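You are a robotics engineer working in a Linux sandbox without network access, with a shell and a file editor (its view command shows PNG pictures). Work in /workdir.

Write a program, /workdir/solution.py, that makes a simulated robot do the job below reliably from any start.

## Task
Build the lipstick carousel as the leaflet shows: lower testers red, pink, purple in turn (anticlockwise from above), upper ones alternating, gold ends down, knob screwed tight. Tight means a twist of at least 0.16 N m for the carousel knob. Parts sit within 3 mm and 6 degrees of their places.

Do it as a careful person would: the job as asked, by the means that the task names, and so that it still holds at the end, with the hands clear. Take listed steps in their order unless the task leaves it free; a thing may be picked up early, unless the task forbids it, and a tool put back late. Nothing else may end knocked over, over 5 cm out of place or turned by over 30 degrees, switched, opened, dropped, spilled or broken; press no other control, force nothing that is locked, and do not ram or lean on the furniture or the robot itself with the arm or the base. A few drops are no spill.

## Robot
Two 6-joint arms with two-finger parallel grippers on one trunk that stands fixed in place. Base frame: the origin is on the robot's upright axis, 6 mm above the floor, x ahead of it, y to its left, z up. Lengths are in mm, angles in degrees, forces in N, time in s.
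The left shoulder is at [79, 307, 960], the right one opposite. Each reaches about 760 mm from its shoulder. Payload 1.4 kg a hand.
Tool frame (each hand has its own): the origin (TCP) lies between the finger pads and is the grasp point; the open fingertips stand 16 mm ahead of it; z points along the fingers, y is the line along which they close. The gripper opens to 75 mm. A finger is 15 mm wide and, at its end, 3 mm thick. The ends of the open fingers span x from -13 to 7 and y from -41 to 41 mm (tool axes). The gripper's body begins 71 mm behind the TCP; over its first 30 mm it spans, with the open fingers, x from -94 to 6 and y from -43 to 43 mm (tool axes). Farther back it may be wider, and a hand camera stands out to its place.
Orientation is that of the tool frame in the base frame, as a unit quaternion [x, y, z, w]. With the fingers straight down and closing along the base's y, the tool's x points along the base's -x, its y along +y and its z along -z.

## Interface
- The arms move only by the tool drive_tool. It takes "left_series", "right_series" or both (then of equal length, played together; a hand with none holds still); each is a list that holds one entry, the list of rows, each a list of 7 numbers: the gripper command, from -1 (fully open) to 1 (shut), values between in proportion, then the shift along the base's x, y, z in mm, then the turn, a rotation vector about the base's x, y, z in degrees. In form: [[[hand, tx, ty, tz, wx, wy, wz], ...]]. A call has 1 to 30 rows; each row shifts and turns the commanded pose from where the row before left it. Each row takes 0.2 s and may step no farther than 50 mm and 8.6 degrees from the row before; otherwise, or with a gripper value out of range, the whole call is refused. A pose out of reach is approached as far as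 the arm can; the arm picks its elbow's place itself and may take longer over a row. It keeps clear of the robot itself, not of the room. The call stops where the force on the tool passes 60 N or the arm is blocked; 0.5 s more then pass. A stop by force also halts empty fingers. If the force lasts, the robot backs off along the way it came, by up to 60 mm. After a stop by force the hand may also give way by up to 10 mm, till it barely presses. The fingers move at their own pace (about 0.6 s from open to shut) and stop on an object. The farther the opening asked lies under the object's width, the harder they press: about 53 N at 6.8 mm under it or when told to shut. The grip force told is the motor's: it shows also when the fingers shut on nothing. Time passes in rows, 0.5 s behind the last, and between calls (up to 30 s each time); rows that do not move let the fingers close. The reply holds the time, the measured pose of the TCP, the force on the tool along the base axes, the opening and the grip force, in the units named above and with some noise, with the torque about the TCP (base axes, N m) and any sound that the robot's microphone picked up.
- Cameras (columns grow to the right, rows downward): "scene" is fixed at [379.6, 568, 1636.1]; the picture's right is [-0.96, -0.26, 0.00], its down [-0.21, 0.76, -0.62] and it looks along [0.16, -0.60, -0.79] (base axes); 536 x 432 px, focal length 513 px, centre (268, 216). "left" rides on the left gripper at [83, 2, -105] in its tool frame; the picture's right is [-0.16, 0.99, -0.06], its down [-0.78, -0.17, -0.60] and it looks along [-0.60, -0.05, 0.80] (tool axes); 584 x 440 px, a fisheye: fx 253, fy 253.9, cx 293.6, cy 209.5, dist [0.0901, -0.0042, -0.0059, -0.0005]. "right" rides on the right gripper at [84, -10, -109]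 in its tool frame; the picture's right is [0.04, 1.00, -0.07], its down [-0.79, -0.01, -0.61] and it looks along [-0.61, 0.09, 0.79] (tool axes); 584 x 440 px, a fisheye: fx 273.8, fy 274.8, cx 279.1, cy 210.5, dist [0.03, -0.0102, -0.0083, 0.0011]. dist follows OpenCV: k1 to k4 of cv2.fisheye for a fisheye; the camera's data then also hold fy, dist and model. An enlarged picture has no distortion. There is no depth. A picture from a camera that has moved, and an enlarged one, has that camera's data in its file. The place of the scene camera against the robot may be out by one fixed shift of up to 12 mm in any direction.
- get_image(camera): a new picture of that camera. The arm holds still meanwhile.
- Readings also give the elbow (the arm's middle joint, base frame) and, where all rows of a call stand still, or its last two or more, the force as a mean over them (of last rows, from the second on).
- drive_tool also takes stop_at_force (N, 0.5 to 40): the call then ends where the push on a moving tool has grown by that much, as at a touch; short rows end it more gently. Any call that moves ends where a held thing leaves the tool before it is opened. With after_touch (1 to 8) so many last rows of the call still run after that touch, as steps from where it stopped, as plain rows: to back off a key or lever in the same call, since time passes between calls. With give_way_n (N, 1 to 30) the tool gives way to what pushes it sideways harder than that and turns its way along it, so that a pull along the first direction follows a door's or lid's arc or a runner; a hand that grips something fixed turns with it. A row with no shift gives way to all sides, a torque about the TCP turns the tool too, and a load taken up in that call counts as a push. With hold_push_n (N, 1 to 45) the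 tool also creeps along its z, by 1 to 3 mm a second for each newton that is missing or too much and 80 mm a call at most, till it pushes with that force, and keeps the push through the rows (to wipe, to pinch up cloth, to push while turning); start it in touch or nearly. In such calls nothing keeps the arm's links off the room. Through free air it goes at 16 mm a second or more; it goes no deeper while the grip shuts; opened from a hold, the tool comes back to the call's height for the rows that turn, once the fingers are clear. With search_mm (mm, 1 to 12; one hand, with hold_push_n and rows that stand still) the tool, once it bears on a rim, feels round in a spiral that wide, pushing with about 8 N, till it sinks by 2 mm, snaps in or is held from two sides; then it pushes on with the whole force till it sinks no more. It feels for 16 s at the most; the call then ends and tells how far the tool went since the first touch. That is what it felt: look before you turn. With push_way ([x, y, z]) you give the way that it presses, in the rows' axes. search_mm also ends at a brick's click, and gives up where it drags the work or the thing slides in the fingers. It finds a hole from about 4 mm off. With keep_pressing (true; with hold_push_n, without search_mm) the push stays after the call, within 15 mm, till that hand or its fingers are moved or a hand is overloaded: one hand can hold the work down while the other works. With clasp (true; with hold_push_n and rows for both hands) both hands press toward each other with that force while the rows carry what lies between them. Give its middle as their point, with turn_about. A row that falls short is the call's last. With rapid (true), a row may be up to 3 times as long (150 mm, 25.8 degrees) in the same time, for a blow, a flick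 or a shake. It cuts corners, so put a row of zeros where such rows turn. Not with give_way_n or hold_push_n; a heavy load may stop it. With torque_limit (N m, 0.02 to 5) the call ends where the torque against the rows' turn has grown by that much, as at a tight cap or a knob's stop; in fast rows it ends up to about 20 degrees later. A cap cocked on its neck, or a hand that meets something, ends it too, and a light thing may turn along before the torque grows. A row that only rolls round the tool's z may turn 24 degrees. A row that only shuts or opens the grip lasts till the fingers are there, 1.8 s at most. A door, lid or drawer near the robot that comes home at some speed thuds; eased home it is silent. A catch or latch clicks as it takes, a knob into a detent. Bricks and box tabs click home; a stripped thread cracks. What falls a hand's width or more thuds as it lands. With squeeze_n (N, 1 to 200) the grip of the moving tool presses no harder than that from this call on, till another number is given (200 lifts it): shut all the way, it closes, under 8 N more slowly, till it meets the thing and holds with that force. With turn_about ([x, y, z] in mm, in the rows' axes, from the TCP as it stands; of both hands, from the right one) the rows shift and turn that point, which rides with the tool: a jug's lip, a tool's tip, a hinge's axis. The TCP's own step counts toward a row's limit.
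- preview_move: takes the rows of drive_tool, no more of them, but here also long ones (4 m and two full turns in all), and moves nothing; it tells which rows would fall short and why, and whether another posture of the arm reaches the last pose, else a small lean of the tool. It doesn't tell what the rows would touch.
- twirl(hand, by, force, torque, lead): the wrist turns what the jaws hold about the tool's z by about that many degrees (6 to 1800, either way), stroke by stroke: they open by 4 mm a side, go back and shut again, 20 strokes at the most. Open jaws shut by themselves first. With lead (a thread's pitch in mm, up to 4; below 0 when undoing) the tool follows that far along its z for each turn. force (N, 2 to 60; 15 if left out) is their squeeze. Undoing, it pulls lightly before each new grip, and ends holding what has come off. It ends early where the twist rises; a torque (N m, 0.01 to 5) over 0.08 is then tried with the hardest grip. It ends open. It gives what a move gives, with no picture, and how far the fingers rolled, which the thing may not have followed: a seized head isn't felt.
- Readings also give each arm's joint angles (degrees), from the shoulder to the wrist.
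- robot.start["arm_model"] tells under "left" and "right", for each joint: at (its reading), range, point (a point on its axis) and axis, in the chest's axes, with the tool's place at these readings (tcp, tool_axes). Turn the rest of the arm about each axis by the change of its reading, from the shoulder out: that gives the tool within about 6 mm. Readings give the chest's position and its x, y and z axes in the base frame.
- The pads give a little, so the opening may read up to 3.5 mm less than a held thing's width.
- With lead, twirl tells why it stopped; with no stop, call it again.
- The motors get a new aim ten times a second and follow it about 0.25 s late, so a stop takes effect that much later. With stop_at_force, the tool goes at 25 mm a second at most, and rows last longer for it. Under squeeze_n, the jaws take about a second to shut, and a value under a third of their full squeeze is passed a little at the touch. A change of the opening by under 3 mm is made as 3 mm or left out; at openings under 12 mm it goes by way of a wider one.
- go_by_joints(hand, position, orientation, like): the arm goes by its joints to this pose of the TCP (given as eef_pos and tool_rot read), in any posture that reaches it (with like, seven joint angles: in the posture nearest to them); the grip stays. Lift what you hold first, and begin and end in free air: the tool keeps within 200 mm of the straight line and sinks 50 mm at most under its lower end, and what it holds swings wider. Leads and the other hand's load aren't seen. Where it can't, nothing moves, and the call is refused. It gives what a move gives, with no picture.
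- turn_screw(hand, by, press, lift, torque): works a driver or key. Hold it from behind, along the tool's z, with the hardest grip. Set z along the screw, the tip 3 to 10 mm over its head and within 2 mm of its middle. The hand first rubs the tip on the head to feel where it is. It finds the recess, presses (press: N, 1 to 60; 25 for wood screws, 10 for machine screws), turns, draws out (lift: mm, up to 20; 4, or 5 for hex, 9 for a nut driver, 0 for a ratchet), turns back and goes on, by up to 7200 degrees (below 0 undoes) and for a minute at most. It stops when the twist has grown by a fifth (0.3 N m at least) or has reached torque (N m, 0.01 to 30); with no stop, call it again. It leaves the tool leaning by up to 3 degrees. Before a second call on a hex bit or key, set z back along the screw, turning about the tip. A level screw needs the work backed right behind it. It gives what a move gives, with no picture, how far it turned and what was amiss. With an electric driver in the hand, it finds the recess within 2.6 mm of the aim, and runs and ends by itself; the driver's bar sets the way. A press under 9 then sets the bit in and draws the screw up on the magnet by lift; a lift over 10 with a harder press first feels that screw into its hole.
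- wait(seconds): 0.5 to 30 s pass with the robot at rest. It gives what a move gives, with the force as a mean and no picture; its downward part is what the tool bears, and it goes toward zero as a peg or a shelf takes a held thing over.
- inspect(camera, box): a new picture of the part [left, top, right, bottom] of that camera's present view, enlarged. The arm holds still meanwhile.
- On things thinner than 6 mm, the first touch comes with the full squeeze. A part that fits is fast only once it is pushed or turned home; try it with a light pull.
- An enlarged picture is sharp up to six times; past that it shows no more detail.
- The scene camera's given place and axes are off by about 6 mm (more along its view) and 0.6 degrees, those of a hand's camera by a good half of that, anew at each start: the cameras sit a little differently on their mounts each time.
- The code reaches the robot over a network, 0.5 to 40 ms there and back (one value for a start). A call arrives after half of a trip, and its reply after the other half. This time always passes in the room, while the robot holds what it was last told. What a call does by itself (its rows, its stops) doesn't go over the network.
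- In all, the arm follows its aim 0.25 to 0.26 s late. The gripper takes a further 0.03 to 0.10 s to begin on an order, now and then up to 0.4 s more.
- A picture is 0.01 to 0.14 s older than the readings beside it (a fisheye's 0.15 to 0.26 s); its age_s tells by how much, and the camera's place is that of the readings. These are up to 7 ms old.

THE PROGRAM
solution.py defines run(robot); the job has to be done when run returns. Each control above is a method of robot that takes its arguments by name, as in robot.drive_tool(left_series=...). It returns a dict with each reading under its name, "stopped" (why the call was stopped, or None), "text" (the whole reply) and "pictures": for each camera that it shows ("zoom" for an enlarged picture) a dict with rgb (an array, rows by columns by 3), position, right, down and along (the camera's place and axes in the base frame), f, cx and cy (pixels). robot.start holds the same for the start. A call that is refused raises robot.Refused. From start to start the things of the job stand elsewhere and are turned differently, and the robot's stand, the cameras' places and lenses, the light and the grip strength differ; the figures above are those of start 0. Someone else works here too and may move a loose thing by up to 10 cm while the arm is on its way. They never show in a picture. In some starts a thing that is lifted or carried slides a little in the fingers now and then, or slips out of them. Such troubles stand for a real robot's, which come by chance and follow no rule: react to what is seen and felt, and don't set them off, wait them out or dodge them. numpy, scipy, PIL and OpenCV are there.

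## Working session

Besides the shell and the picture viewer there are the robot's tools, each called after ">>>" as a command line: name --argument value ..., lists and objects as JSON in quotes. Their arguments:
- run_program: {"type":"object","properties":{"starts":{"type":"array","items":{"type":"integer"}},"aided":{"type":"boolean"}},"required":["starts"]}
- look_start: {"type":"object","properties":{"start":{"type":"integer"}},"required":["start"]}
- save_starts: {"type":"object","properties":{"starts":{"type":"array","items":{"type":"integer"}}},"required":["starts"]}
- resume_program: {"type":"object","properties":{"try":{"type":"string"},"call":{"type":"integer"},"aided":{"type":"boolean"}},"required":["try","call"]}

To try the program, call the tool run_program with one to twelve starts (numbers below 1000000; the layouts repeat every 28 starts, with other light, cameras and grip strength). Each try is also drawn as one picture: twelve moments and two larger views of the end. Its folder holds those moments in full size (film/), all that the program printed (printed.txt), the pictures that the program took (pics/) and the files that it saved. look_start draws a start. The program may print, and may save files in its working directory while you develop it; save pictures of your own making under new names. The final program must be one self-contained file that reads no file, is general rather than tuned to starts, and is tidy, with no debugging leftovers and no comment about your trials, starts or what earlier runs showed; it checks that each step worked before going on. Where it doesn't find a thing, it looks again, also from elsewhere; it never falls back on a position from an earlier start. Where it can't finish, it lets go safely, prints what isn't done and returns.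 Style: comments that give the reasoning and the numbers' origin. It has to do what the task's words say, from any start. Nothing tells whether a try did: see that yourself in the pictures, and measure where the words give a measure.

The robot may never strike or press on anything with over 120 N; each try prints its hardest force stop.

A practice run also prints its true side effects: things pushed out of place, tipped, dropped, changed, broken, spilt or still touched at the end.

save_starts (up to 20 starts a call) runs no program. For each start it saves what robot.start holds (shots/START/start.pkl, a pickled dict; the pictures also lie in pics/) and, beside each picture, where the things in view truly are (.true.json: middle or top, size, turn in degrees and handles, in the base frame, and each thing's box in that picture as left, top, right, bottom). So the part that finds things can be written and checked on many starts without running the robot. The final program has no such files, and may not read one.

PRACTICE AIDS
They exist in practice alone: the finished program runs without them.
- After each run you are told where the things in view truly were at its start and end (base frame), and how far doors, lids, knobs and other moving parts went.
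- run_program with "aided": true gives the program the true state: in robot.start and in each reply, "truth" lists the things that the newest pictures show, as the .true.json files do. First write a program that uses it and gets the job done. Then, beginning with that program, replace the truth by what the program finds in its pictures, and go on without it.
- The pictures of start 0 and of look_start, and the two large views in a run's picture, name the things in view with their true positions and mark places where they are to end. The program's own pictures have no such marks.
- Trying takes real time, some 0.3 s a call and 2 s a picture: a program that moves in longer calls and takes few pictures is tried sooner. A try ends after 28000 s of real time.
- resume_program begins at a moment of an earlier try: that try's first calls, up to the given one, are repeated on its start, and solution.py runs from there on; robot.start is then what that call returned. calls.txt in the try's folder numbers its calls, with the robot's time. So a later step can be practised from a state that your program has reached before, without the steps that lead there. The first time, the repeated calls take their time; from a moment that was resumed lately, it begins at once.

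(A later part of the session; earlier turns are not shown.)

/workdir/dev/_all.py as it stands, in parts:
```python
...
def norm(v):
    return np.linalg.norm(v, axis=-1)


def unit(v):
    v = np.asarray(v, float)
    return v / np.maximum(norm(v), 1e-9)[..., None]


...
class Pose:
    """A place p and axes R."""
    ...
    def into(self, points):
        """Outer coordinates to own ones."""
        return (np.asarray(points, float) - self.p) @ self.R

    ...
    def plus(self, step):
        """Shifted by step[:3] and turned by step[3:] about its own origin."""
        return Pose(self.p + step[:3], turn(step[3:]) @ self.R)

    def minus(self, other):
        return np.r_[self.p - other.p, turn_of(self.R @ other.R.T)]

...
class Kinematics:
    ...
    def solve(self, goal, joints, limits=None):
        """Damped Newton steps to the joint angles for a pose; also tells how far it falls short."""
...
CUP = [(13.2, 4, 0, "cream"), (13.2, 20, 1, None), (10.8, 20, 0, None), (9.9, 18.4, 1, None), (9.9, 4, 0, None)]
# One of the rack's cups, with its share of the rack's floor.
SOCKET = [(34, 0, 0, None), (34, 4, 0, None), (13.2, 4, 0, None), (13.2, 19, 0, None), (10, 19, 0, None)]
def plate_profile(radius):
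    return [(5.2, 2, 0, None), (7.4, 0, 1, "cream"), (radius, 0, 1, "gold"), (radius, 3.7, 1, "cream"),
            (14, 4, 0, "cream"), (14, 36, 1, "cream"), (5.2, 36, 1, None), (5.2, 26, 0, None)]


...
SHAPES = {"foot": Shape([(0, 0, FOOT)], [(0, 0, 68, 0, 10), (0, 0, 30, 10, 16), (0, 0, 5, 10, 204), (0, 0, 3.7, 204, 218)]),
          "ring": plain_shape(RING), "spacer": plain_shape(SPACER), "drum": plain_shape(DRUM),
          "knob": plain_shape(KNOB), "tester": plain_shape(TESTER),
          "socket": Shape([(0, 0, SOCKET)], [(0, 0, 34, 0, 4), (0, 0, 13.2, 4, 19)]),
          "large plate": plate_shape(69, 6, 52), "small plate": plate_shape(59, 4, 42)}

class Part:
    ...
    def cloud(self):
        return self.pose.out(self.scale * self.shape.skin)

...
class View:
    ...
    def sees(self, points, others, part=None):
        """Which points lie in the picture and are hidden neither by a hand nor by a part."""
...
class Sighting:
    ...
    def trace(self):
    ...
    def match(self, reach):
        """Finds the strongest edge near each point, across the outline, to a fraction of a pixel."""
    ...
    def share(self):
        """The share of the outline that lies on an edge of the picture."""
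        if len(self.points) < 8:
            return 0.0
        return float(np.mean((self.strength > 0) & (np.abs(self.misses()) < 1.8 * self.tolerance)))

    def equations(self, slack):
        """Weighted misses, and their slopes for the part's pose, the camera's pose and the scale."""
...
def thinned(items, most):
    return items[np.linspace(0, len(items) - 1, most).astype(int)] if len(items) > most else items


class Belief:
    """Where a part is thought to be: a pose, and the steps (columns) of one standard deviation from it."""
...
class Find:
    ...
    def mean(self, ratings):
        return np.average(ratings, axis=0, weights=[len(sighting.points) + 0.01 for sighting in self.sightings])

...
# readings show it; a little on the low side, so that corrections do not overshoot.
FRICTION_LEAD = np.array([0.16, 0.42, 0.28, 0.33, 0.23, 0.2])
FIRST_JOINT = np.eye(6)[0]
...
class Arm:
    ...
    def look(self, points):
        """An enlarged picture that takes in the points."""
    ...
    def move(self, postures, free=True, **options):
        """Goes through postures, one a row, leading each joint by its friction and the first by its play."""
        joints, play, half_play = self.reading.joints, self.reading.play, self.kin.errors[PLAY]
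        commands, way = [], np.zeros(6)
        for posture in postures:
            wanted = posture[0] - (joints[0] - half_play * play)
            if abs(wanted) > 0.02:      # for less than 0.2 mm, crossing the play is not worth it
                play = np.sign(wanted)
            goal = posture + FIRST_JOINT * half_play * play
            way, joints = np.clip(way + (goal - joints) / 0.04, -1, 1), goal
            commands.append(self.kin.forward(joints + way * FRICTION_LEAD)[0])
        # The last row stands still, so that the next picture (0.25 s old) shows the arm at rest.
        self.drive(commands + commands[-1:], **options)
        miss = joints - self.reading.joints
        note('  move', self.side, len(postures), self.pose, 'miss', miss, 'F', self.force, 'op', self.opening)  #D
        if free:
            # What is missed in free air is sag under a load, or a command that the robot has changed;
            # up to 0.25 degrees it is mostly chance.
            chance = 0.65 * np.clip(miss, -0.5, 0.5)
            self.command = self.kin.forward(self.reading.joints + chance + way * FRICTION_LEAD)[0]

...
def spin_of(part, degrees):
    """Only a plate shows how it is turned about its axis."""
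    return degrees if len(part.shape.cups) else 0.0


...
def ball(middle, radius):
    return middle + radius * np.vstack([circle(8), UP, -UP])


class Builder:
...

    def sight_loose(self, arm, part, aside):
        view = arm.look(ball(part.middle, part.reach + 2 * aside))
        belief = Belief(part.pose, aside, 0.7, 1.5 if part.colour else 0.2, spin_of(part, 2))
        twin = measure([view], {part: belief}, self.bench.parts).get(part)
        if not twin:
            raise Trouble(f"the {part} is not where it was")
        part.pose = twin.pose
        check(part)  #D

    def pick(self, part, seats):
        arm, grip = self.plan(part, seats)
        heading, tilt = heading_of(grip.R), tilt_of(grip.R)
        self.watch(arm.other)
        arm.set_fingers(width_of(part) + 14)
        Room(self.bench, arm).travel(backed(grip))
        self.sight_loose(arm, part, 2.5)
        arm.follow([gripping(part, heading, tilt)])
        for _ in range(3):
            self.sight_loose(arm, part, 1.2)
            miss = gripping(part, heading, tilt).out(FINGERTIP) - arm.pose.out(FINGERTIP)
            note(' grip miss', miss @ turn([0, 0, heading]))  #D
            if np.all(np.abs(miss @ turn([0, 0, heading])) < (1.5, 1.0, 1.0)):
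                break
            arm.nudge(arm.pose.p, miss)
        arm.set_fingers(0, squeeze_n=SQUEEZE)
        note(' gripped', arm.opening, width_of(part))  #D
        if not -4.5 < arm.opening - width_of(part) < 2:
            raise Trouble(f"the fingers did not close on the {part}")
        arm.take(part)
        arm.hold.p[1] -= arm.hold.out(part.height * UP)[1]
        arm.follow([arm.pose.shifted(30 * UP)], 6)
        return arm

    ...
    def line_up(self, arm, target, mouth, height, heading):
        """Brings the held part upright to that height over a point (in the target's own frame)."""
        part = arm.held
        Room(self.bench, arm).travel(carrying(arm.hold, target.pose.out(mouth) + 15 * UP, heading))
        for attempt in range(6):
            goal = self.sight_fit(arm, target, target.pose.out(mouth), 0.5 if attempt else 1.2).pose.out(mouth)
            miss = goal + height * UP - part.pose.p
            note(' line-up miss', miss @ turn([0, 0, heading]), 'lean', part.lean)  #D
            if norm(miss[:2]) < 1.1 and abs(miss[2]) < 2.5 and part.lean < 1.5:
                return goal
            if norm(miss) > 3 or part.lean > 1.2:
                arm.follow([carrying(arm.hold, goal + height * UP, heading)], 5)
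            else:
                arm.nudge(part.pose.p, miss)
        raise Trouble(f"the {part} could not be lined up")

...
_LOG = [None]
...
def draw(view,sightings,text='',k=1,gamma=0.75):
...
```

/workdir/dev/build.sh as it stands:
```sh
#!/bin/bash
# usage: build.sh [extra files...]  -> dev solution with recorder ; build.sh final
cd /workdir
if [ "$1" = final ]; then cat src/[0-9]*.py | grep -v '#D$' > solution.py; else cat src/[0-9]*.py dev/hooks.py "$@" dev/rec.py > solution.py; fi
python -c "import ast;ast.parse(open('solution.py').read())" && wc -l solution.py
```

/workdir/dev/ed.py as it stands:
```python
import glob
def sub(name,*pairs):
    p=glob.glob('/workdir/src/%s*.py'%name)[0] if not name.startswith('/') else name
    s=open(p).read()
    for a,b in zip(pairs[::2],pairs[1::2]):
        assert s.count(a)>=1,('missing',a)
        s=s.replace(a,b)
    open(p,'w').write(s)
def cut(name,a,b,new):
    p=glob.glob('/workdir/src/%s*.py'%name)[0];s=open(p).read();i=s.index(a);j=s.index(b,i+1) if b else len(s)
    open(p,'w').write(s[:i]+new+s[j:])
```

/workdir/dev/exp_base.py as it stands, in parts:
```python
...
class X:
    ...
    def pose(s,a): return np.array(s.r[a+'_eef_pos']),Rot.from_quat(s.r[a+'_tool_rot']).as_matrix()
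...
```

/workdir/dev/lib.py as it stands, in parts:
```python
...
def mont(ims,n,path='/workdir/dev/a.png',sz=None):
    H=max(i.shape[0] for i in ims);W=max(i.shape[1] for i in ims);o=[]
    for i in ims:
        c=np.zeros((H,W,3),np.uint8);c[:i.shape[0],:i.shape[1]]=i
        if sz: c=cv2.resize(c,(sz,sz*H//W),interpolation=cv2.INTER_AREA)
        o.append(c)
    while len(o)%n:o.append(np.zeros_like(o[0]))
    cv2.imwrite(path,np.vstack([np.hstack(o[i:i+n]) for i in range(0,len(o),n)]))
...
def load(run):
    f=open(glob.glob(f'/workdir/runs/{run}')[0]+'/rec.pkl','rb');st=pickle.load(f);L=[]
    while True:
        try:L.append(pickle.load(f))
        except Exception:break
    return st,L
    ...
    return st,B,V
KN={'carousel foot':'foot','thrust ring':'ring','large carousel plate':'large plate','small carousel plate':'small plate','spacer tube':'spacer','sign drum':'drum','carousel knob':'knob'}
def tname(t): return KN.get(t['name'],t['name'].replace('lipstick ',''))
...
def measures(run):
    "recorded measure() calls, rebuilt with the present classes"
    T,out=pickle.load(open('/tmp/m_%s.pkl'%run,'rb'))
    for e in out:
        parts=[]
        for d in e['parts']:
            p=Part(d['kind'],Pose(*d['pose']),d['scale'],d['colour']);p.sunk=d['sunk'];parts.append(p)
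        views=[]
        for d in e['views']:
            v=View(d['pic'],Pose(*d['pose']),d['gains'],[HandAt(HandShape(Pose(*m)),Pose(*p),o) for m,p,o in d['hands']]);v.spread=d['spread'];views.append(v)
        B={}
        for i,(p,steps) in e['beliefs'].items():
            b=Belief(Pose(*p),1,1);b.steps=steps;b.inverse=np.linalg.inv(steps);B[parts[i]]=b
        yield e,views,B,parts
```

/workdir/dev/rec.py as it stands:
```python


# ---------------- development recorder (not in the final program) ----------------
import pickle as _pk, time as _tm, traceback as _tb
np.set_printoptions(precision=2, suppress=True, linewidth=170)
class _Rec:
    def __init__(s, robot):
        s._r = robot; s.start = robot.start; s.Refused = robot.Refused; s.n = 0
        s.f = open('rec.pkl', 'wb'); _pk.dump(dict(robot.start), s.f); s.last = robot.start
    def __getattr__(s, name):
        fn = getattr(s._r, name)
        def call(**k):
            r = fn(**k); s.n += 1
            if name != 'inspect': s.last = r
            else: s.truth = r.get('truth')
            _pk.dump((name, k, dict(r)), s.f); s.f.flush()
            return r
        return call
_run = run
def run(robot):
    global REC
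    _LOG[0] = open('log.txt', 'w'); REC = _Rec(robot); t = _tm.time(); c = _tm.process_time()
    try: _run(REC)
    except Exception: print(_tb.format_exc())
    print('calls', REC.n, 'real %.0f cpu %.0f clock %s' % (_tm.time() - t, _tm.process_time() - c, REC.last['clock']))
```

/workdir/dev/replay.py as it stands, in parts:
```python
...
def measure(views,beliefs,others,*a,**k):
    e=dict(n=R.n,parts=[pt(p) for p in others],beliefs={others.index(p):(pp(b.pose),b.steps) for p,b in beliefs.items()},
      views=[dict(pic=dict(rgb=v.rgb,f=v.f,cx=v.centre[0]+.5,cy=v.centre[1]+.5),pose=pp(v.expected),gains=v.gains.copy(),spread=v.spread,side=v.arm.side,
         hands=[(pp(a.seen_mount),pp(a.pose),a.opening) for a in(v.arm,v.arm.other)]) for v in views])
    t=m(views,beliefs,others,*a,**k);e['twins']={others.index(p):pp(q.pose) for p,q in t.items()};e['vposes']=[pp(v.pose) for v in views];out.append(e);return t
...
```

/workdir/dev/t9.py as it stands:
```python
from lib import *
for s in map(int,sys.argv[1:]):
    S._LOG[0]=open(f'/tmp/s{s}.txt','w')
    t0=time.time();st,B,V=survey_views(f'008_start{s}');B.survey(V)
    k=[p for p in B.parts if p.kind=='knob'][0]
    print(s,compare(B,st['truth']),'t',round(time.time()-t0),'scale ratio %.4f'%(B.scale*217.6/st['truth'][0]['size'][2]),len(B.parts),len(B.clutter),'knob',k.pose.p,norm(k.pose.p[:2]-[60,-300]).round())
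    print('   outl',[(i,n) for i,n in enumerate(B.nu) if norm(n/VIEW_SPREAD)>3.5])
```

View /tmp/a.png

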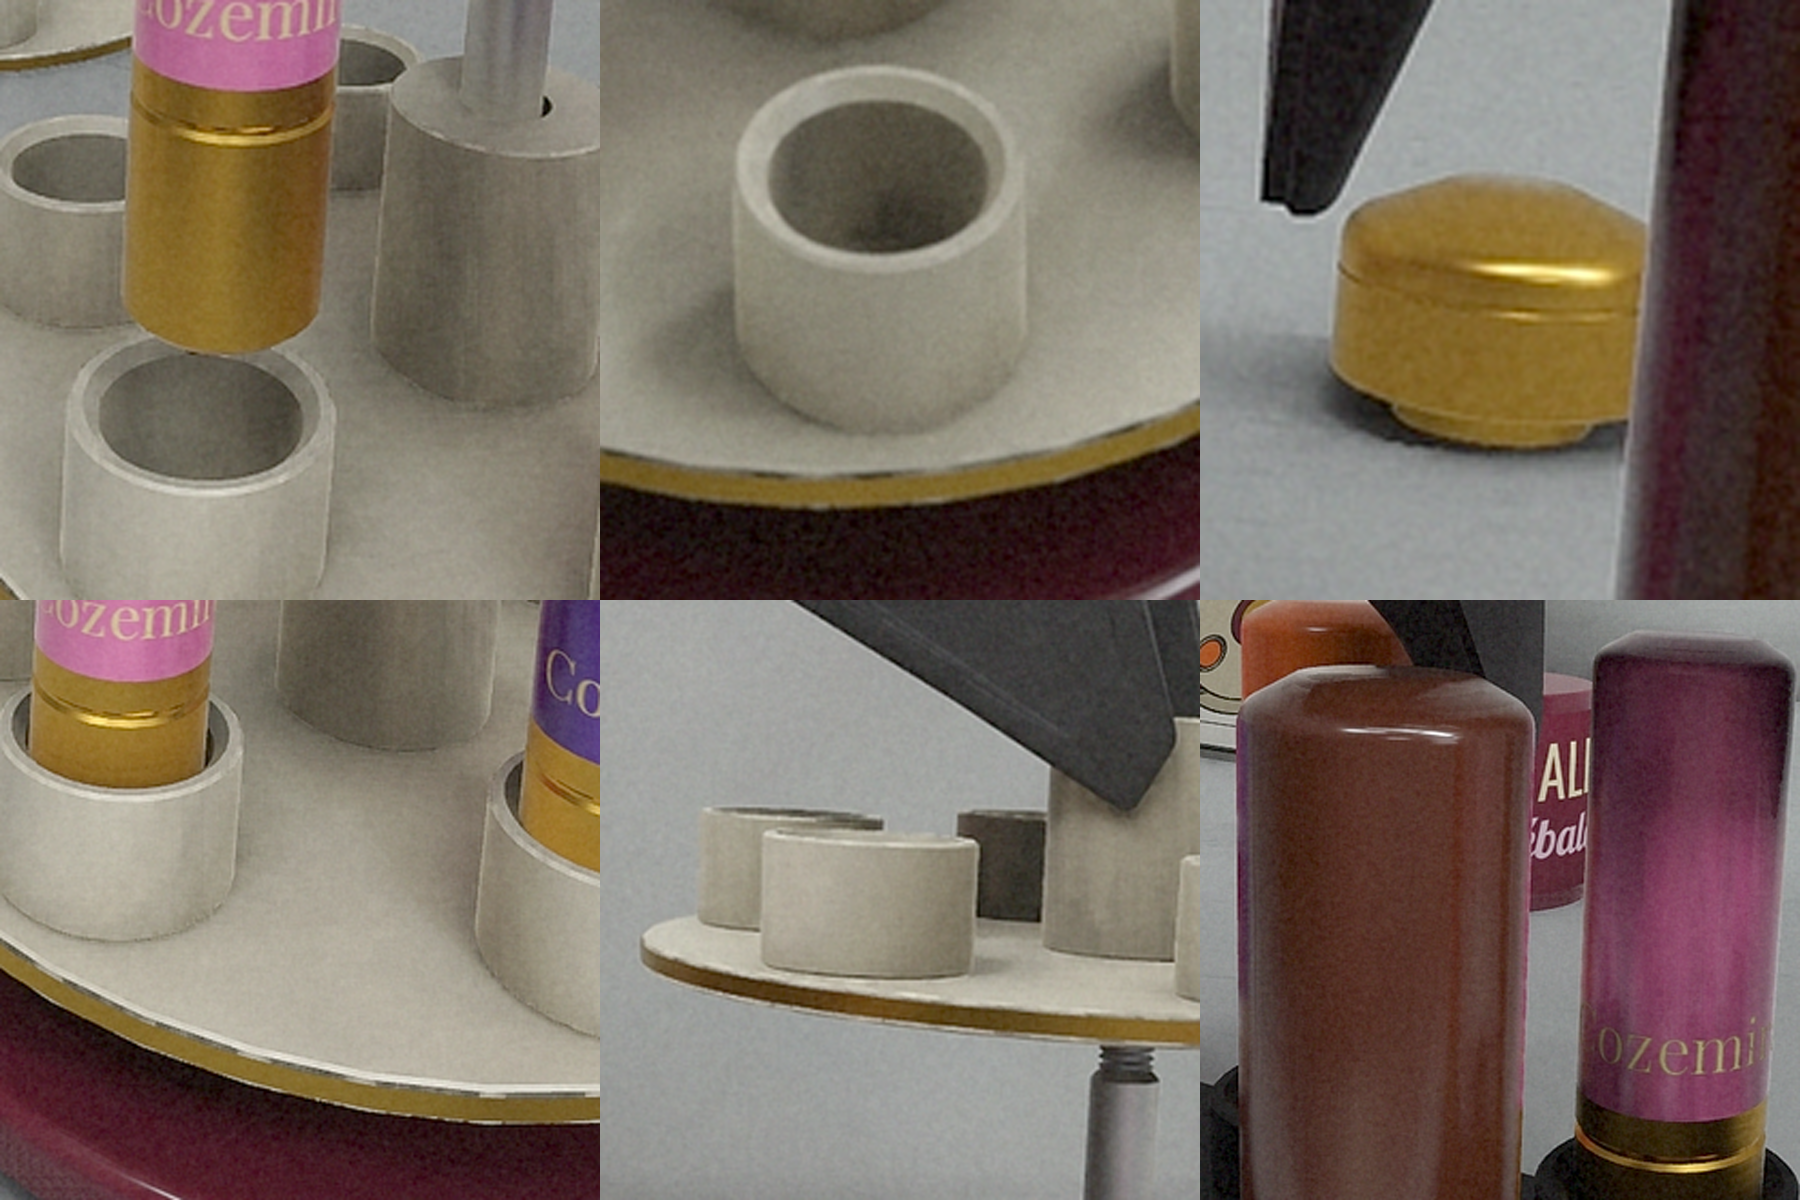

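```bash
cd /workdir/dev && python - <<'E'
from ed import *
cut('20','KNOB = ','# One of the rack','''KNOB = [(4, 8, 0, None), (4, 1.5, 0, None), (5.5, 0, 1, "gold"), (9, 0, 0, "gold"), (9, 3.5, 0, None), (15, 3.5, 0, "gold"),
        (15, 14, 0, None), (13.5, 16.5, 0, "gold"), (6, 20, 0, "gold"), (0, 20.5, 0, None)]
TESTER = [(0, 0, 0, "gold"), (8.6, 0, 0, None), (9.1, 0.5, 0, "gold"), (9.2, 24.5, 1, "cap"), (9.4, 66, 0, None),
          (8.6, 67.8, 0, None), (5, 69.6, 0, "cap"), (0, 70, 0, None)]
CUP = [(13.2, 4, 0, "cream"), (13.2, 19.4, 0, None), (12.5, 20, 0, None), (11.8, 20, 0, None), (9.9, 18.4, 1, None), (9.9, 4, 0, None)]
''')
E
cat > dims.py <<'E'
from lib import *
import itertools as it_
runs=sys.argv[2:];ONLY=sys.argv[1].split(',')
PROF={k:[np.array(c[:,:2]) for _,c,_ in SHAPES[k].pieces[:1]][0] for k in('foot','ring','spacer','drum','knob','tester','large plate','small plate')}
PROF['cup']=SHAPES['large plate'].pieces[1][1][:,:2].copy()
PITCH={k:norm(SHAPES[k].cups[0,:2]) for k in('large plate','small plate')}
off={};n=0
for k,v in PROF.items(): off[k]=n;n+=v.size
for k in PITCH: off['p'+k]=n;n+=1
x0=np.r_[np.concatenate([v.ravel() for v in PROF.values()]),list(PITCH.values())];x=x0.copy();sd=np.full(n,.5)
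for k,v in PROF.items():
    s=np.full(v.shape,.6 if k!='knob' else 1.2)
    s[v==0]=.001
    if k not in('knob','cup'): s[v[:,1]==v[:,1].max(),1]=.02
    if k in('foot','large plate','small plate'): s[v[:,0]==v[:,0].max(),0]=.05
    if k=='cup': s[v[:,1]==4,1]=.001
    sd[off[k]:off[k]+v.size]=s.ravel()
def setshapes():
    for k in PROF:
        if k=='cup':continue
        sh=SHAPES[k];sh.pieces[0][1][:,:2]=x[off[k]:off[k]+PROF[k].size].reshape(-1,2)
        for i,(c,cor,_) in enumerate(sh.pieces[1:]):
            cor[:,:2]=x[off['cup']:off['cup']+PROF['cup'].size].reshape(-1,2);c[:]=unit(c)*x[off['p'+k]];sh.solids[2+i,:2]=c[:2];sh.cups[i,:2]=c[:2];sh.solids[2+i,2]=cor[1,0];sh.solids[2+i,4]=cor[2,1]
G=[]
for run in runs:
    T=pickle.load(open('/tmp/m_%s.pkl'%run,'rb'))[0];ref={'foot':(136,217.55),'large plate':(138,36),'small plate':(118,36)}
    sc=sum(t['size'][0]+t['size'][2] for t in T if tname(t) in ref)/sum(sum(ref[tname(t)]) for t in T if tname(t) in ref);print('scale',sc)
    for e,views,B,parts in measures(run):
        for p in parts:p.scale=sc
        for i,p in e['twins'].items(): parts[i].pose=Pose(*p)
        for p in B: B[p]=Belief(p.pose,1.5,1.5,1,spin_of(p,1))
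        for p in parts:
            if p not in B and p.kind in('knob','drum','spacer','small plate','foot') and any(v.pose.into(p.middle)[2]>60 and v.sees(thinned(p.cloud(),30),[q for q in parts if q is not p]).mean()>.6 and p.radius*v.f/v.pose.into(p.middle)[2]>16 for v in views): B[p]=Belief(p.pose,2.5,1.5,.3,spin_of(p,1))
        if ONLY!=['all']: B={p:b for p,b in B.items() if p.kind in ONLY}
        S._LOG[0]=False;keep=[];S.show=lambda t,v,s:keep.extend(s)
        tw=S.measure(views,B,parts);ss=[s for s in keep if any(s.part is t for t in tw.values())]
        for v in views: v._paints={};v._hsv=None;v.field=None
        if ss:G.append((run,e['n'],views,{t:B[p] for p,t in tw.items()},ss))
print(len(G),{k:sum(s.part.kind==k for g in G for s in g[4]) for k in PROF})
for reach,slack in((4,5),(4,4),(3.5,3),(3,3),(3,2),(2.5,2),(2.5,2),(2,1.5)):
    print({k:round(np.mean([s.share() for g in G for s in g[4] if s.part.kind==k] or [0]),3) for k in PROF})
    HH=np.diag(1/sd**2);gg=(x-x0)/sd**2;back=[]
    for _,_,views,B,ss in G:
        th=[*B,*views];m=6*len(th);H=np.zeros((m+n,m+n));g=np.zeros(m+n)
        for i,t in enumerate(th):
            root,o=(B[t].inverse,t.pose.minus(B[t].pose)) if t in B else (np.diag((1e3 if t is views[0] else 1)/t.spread),t.pose.minus(t.expected))
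            H[6*i:6*i+6,6*i:6*i+6]+=root.T@root;g[6*i:6*i+6]+=root.T@root@o
        for q in ss:
            q.trace();q.match(reach)
            if len(q.points)<8: continue
            mi,jp,jv,_=q.equations(slack);sl=jp[:,:3]@q.part.pose.R*q.part.scale;k=q.part.kind
            cup=q.ids>=100;cen=np.zeros((len(mi),3))
            if cup.any(): C=q.part.shape.cups;cen[cup]=C[np.argmin(norm(q.points[cup,None,:2]-C[:,:2]),1)]
            er=unit((q.points-cen)*[1,1,0]);base=np.where(cup,off['cup'],off[k]);lo=base+2*np.floor(q.ids%100).astype(int);hi=base+2*np.ceil(q.ids%100).astype(int)
            sh=np.where(hi>lo,(q.points[:,2]-x[lo+1])/(x[hi+1]-x[lo+1]+1e-9),0)
            J=np.zeros((len(mi),m+n));r=np.arange(len(mi));dr=np.sum(sl*er,1)
            J[r,m+lo]+=dr*(1-sh);J[r,m+hi]+=dr*sh;J[r,m+lo+1]+=sl[:,2]*(hi==lo)
            if cup.any(): J[:,m+off['p'+k]]=np.sum(sl*unit(cen*[1,1,0]),1)
            i=[t is q.part for t in th].index(True);j=[t is q.view for t in th].index(True);J[:,6*i:6*i+6]=jp;J[:,6*j:6*j+6]=jv
            H+=J.T@J;g+=J.T@mi
        A=np.linalg.solve(H[:m,:m],np.c_[H[:m,m:],g[:m]]);HH+=.3*(H[m:,m:]-H[m:,:m]@A[:,:-1]);gg+=.3*(g[m:]-H[m:,:m]@A[:,-1]);back.append((th,A))
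    d=-np.linalg.solve(HH,gg);x+=d;setshapes()
    for th,A in back:
        s=-(A[:,-1]+A[:,:-1]@d)
        for i,t in enumerate(th): t.pose=t.pose.plus(s[6*i:6*i+6])
e=np.sqrt(np.diag(np.linalg.inv(HH)))
for k,v in PROF.items(): print(k,' '.join('(%.2f%s,%.2f%s)'%(x[i],'?'*(e[i]>.25).item(),x[i+1],'?'*(e[i+1]>.25).item()) for i in range(off[k],off[k]+v.size,2)))
print(x[-2:])
ims=[]
for k in PROF:
    c=sorted([(s.part.radius/s.pixel*min(len(s.points),100),i,j) for i,g in enumerate(G) for j,s in enumerate(g[4]) if s.part.kind==k])
    for _,i,j in c[-1:]: ims.append(draw(G[i][4][j].view,G[i][4],str(G[i][1])))
mont(ims,4,'/tmp/a.png',500)
E
time python dims.py all 012_start28 012_start30
```

```text
scale 1.0226689164404668
scale 0.927298070574426
117 {'foot': 35, 'ring': 17, 'spacer': 4, 'drum': 37, 'knob': 13, 'tester': 124, 'large plate': 112, 'small plate': 46, 'cup': 0}
{'foot': np.float64(0.888), 'ring': np.float64(0.874), 'spacer': np.float64(0.879), 'drum': np.float64(0.893), 'knob': np.float64(0.783), 'tester': np.float64(0.762), 'large plate': np.float64(0.72), 'small plate': np.float64(0.807), 'cup': np.float64(0.0)}
{'foot': np.float64(0.888), 'ring': np.float64(0.855), 'spacer': np.float64(0.873), 'drum': np.float64(0.893), 'knob': np.float64(0.588), 'tester': np.float64(0.641), 'large plate': np.float64(0.709), 'small plate': np.float64(0.779), 'cup': np.float64(0.0)}
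{'foot': np.float64(0.887), 'ring': np.float64(0.883), 'spacer': np.float64(0.85), 'drum': np.float64(0.899), 'knob': np.float64(0.909), 'tester': np.float64(0.775), 'large plate': np.float64(0.767), 'small plate': np.float64(0.895), 'cup': np.float64(0.0)}
{'foot': np.float64(0.886), 'ring': np.float64(0.891), 'spacer': np.float64(0.849), 'drum': np.float64(0.899), 'knob': np.float64(0.921), 'tester': np.float64(0.868), 'large plate': np.float64(0.78), 'small plate': np.float64(0.9), 'cup': np.float64(0.0)}
{'foot': np.float64(0.891), 'ring': np.float64(0.901), 'spacer': np.float64(0.839), 'drum': np.float64(0.9), 'knob': np.float64(0.898), 'tester': np.float64(0.875), 'large plate': np.float64(0.791), 'small plate': np.float64(0.904), 'cup': np.float64(0.0)}
{'foot': np.float64(0.886), 'ring': np.float64(0.896), 'spacer': np.float64(0.833), 'drum': np.float64(0.896), 'knob': np.float64(0.944), 'tester': np.float64(0.875), 'large plate': np.float64(0.793), 'small plate': np.float64(0.901), 'cup': np.float64(0.0)}
{'foot': np.float64(0.888), 'ring': np.float64(0.902), 'spacer': np.float64(0.817), 'drum': np.float64(0.897), 'knob': np.float64(0.944), 'tester': np.float64(0.878), 'large plate': np.float64(0.798), 'small plate': np.float64(0.903), 'cup': np.float64(0.0)}
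{'foot': np.float64(0.89), 'ring': np.float64(0.899), 'spacer': np.float64(0.815), 'drum': np.float64(0.895), 'knob': np.float64(0.944), 'tester': np.float64(0.881), 'large plate': np.float64(0.8), 'small plate': np.float64(0.902), 'cup': np.float64(0.0)}
foot (0.00,0.00) (67.99,0.00) (68.00,6.94?) (66.92?,8.58?) (65.79?,9.51?) (17.00?,18.00?) (4.95,18.00?) (4.86,204.23?) (3.50,206.00?) (3.60,216.54?) (2.83,217.60) (0.00,217.60)
ring (5.20?,2.00?) (7.40?,0.00) (16.06,-0.00) (16.87,0.39) (17.03,3.50) (17.11,5.56) (16.87,8.64?) (16.59,9.00) (7.54,9.00) (5.47?,7.05?) (5.20?,2.00?)
spacer (5.20?,2.00?) (7.40?,0.00) (10.70,0.00) (10.59,50.00) (7.30?,50.00) (5.20?,48.00?)
drum (5.20?,2.00?) (7.40?,0.00) (21.97,0.00) (21.91,45.97) (5.18,46.00) (5.20?,36.00?)
knob (4.00?,8.00?) (4.00?,1.50?) (5.50?,0.00) (8.97?,0.00) (9.00?,3.50?) (14.58,2.54?) (14.94,14.32?) (13.50?,16.50?) (6.41?,20.34?) (0.00,20.50?)
tester (0.00,0.00) (8.85,-0.00) (9.34,0.55) (9.38,25.53) (9.39,65.97?) (9.24,67.48) (6.01,69.78) (0.00,70.00)
large plate (5.20?,2.00?) (7.40?,0.00) (68.90,0.00) (69.02,3.48) (13.37,4.00?) (14.11,35.97) (5.51,36.00) (5.20?,26.00?)
small plate (5.20?,2.00?) (7.40?,0.00) (58.98,0.00) (59.01,3.02) (13.91,4.00?) (14.03,35.99) (5.38,36.00) (5.20?,26.00?)
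cup (13.30,4.00) (13.23,19.41) (12.90,20.03) (11.61,20.03) (10.08,18.49) (9.90?,4.00)
[52.17 42.35]
real	0m50.398s
user	0m46.183s
sys	0m2.990s
```

View /tmp/a.png

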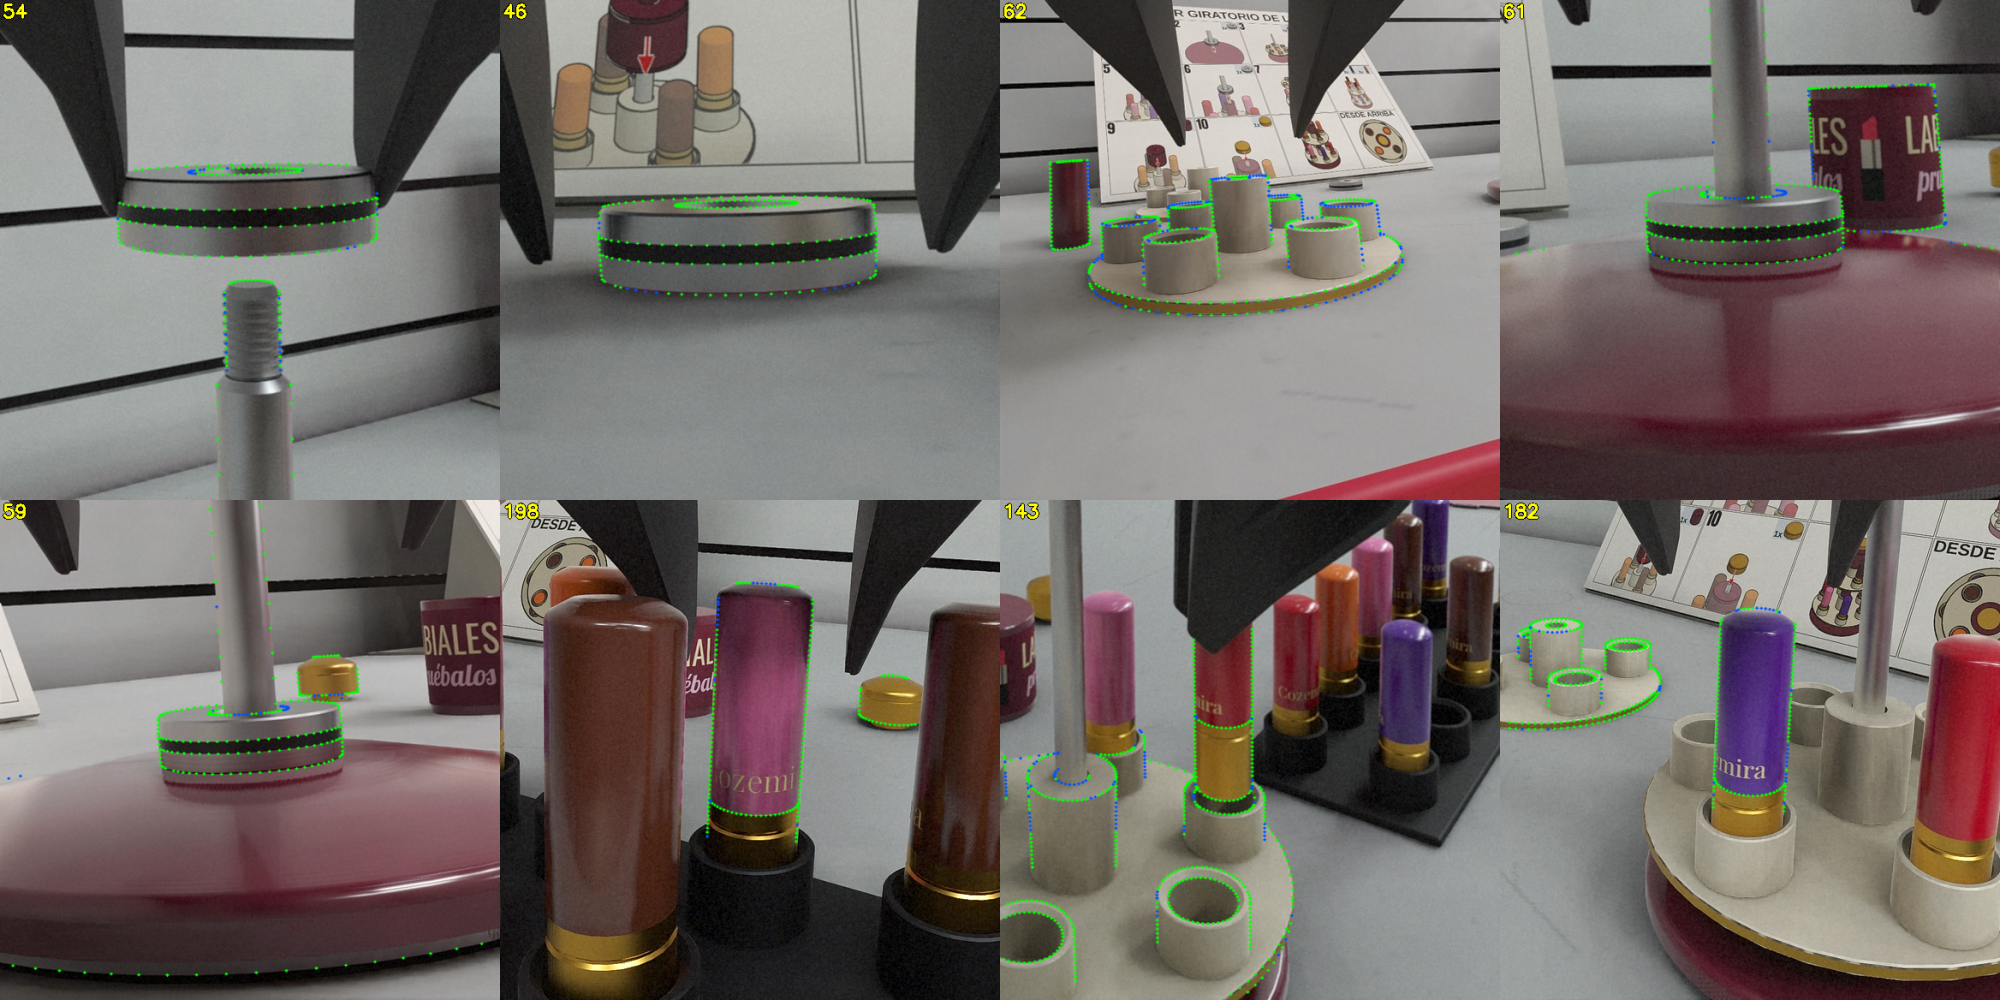

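```bash
cd /workdir/dev && python - <<'E'
from ed import *
cut('20','FOOT = ','# One of the rack','''FOOT = [(0, 0, 0, None), (68, 0, 0, "maroon"), (68, 7, 0, None), (66.9, 8.6, 0, None), (65.8, 9.5, 0, "maroon"),
        (17, 18, 0, None), (4.9, 18, 0, None), (4.9, 204.2, 0, None), (3.55, 206, 0, None), (3.55, 216.5, 0, None),
        (2.8, 217.6, 0, None), (0, 217.6, 0, None)]
RING = [(5.4, 2, 0, None), (7.5, 0, 1, "steel"), (16.3, 0, 0, None), (16.95, 0.5, 0, "steel"), (16.95, 3.5, 1, "black"),
        (16.95, 5.5, 1, "steel"), (16.95, 8.5, 0, None), (16.3, 9, 0, "steel"), (7.5, 9, 1, None), (5.4, 7, 1, None),
        (5.4, 2, 0, None)]
SPACER = [(5.4, 2, 0, None), (7.5, 0, 0, "maroon"), (10.9, 0, 0, "maroon"), (10.9, 50, 0, "maroon"),
          (5.4, 50, 1, None), (5.4, 40, 0, None)]
DRUM = [(5.4, 2, 0, None), (7.5, 0, 0, "maroon"), (21.95, 0, 0, "maroon"), (21.95, 46, 0, "maroon"),
        (5.4, 46, 1, None), (5.4, 36, 0, None)]
KNOB = [(4, 8, 0, None), (4, 1.5, 0, None), (5.5, 0, 1, "gold"), (9, 0, 0, "gold"), (9, 3, 0, None),
        (14.8, 3, 0, "gold"), (14.9, 14.3, 0, None), (13.5, 16.5, 0, "gold"), (6.4, 20.3, 0, "gold"), (0, 20.5, 0, None)]
TESTER = [(0, 0, 0, "gold"), (8.85, 0, 0, None), (9.35, 0.55, 0, "gold"), (9.4, 25.5, 1, "cap"), (9.4, 66, 0, None),
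          (9.2, 67.5, 0, None), (6, 69.8, 0, "cap"), (0, 70, 0, None)]
CUP = [(13.3, 4, 0, "cream"), (13.25, 19.4, 0, None), (12.9, 20, 0, None), (11.6, 20, 0, None), (10.1, 18.5, 1, None),
       (10.1, 4, 0, None)]
''')
sub('20','''[(5.2, 2, 0, None), (7.4, 0, 1, "cream"), (radius, 0, 1, "gold"), (radius, 3.7, 1, "cream"),
            (14, 4, 0, "cream"), (14, 36, 1, "cream"), (5.2, 36, 1, None), (5.2, 26, 0, None)]''','''[(5.4, 2, 0, None), (7.5, 0, 1, "cream"), (radius, 0, 1, "gold"), (radius, 3.3, 1, "cream"),
            (14, 4, 0, "cream"), (14, 36, 1, "cream"), (5.4, 36, 1, None), (5.4, 26, 0, None)]''','(69, 6, 52)','(69, 6, 52.2)','(59, 4, 42)','(59, 4, 42.3)')
sub('40','[0.16, 0.42, 0.28, 0.33, 0.23, 0.2]','[0.12, 0.42, 0.2, 0.22, 0.15, 0.15]','chance = 0.65 *','chance = 0.75 *')
sub('80','for attempt in range(6):','for attempt in range(12):','norm(miss[:2]) < 1.1 and','norm(miss[:2]) < 1.3 + 0.1 * attempt and',
'''    def sight_loose(self, arm, part, aside):
        view = arm.look(ball(part.middle, part.reach + 2 * aside))
        belief = Belief(part.pose, aside, 0.7, 1.5 if part.colour else 0.2, spin_of(part, 2))
''','''    def sight_loose(self, arm, part, belief):
        view = arm.look(ball(part.middle, part.reach + 5))
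''','        self.sight_loose(arm, part, 2.5)','        belief = Belief(part.pose, 2, 0.7, 1.5 if part.colour else 0.2, spin_of(part, 2))\n        self.sight_loose(arm, part, belief)','self.sight_loose(arm, part, 1.2)','self.sight_loose(arm, part, belief)')
E
(python t9.py 28 29 30 33 & python t9.py 37 44 52 54; wait) 2>&1 | grep -v outl; ./build.sh
```

```text
28 shift [0.24 0.02 0.22] turn [-0.04  0.06 -0.03] stretch 1.0000 res [0.66 0.83 0.69] MISS [] t 20 scale ratio 0.9918 28 118 knob [ 646.65 -284.55  734.76] 587.0
29 shift [ 0.59 -0.12  0.21] turn [-0.07  0.01  0.05] stretch 1.0031 res [0.53 0.93 0.92] MISS [] t 19 scale ratio 0.9906 28 63 knob [693.63 -55.67 749.71] 679.0
30 shift [ 1.4   0.58 -0.26] turn [-0.04 -0.12  0.26] stretch 0.9999 res [0.64 0.55 0.64] MISS [] t 19 scale ratio 0.9893 28 144 knob [858.03  28.89 746.92] 863.0
33 shift [-0.11  0.46  0.23] turn [-0.01  0.24  0.1 ] stretch 0.9993 res [0.78 0.54 0.87] MISS [] t 20 scale ratio 0.9889 28 165 knob [ 688.64 -305.27  735.36] 629.0
37 shift [0.61 0.26 0.08] turn [-0.01  0.    0.03] stretch 1.0013 res [0.48 0.67 0.49] MISS [] t 19 scale ratio 0.9899 28 84 knob [ 626.42 -280.82  736.79] 567.0
44 shift [-0.66  0.    0.6 ] turn [ 0.07 -0.01 -0.08] stretch 0.9979 res [0.73 0.34 0.64] MISS [] t 20 scale ratio 0.9872 28 294 knob [ 687.78 -168.79  732.64] 641.0
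52 shift [-1.08  0.66  1.5 ] turn [-0.01 -0.03  0.08] stretch 0.9992 res [0.64 1.32 0.5 ] MISS [] t 20 scale ratio 0.9908 28 28 knob [ 776.05 -144.81  734.28] 733.0
54 shift [0.01 0.85 0.59] turn [0.11 0.06 0.05] stretch 0.9993 res [0.68 0.7  0.91] MISS [] t 19 scale ratio 0.9895 28 68 knob [ 600.25 -393.13  733.75] 548.0
1824 solution.py
```

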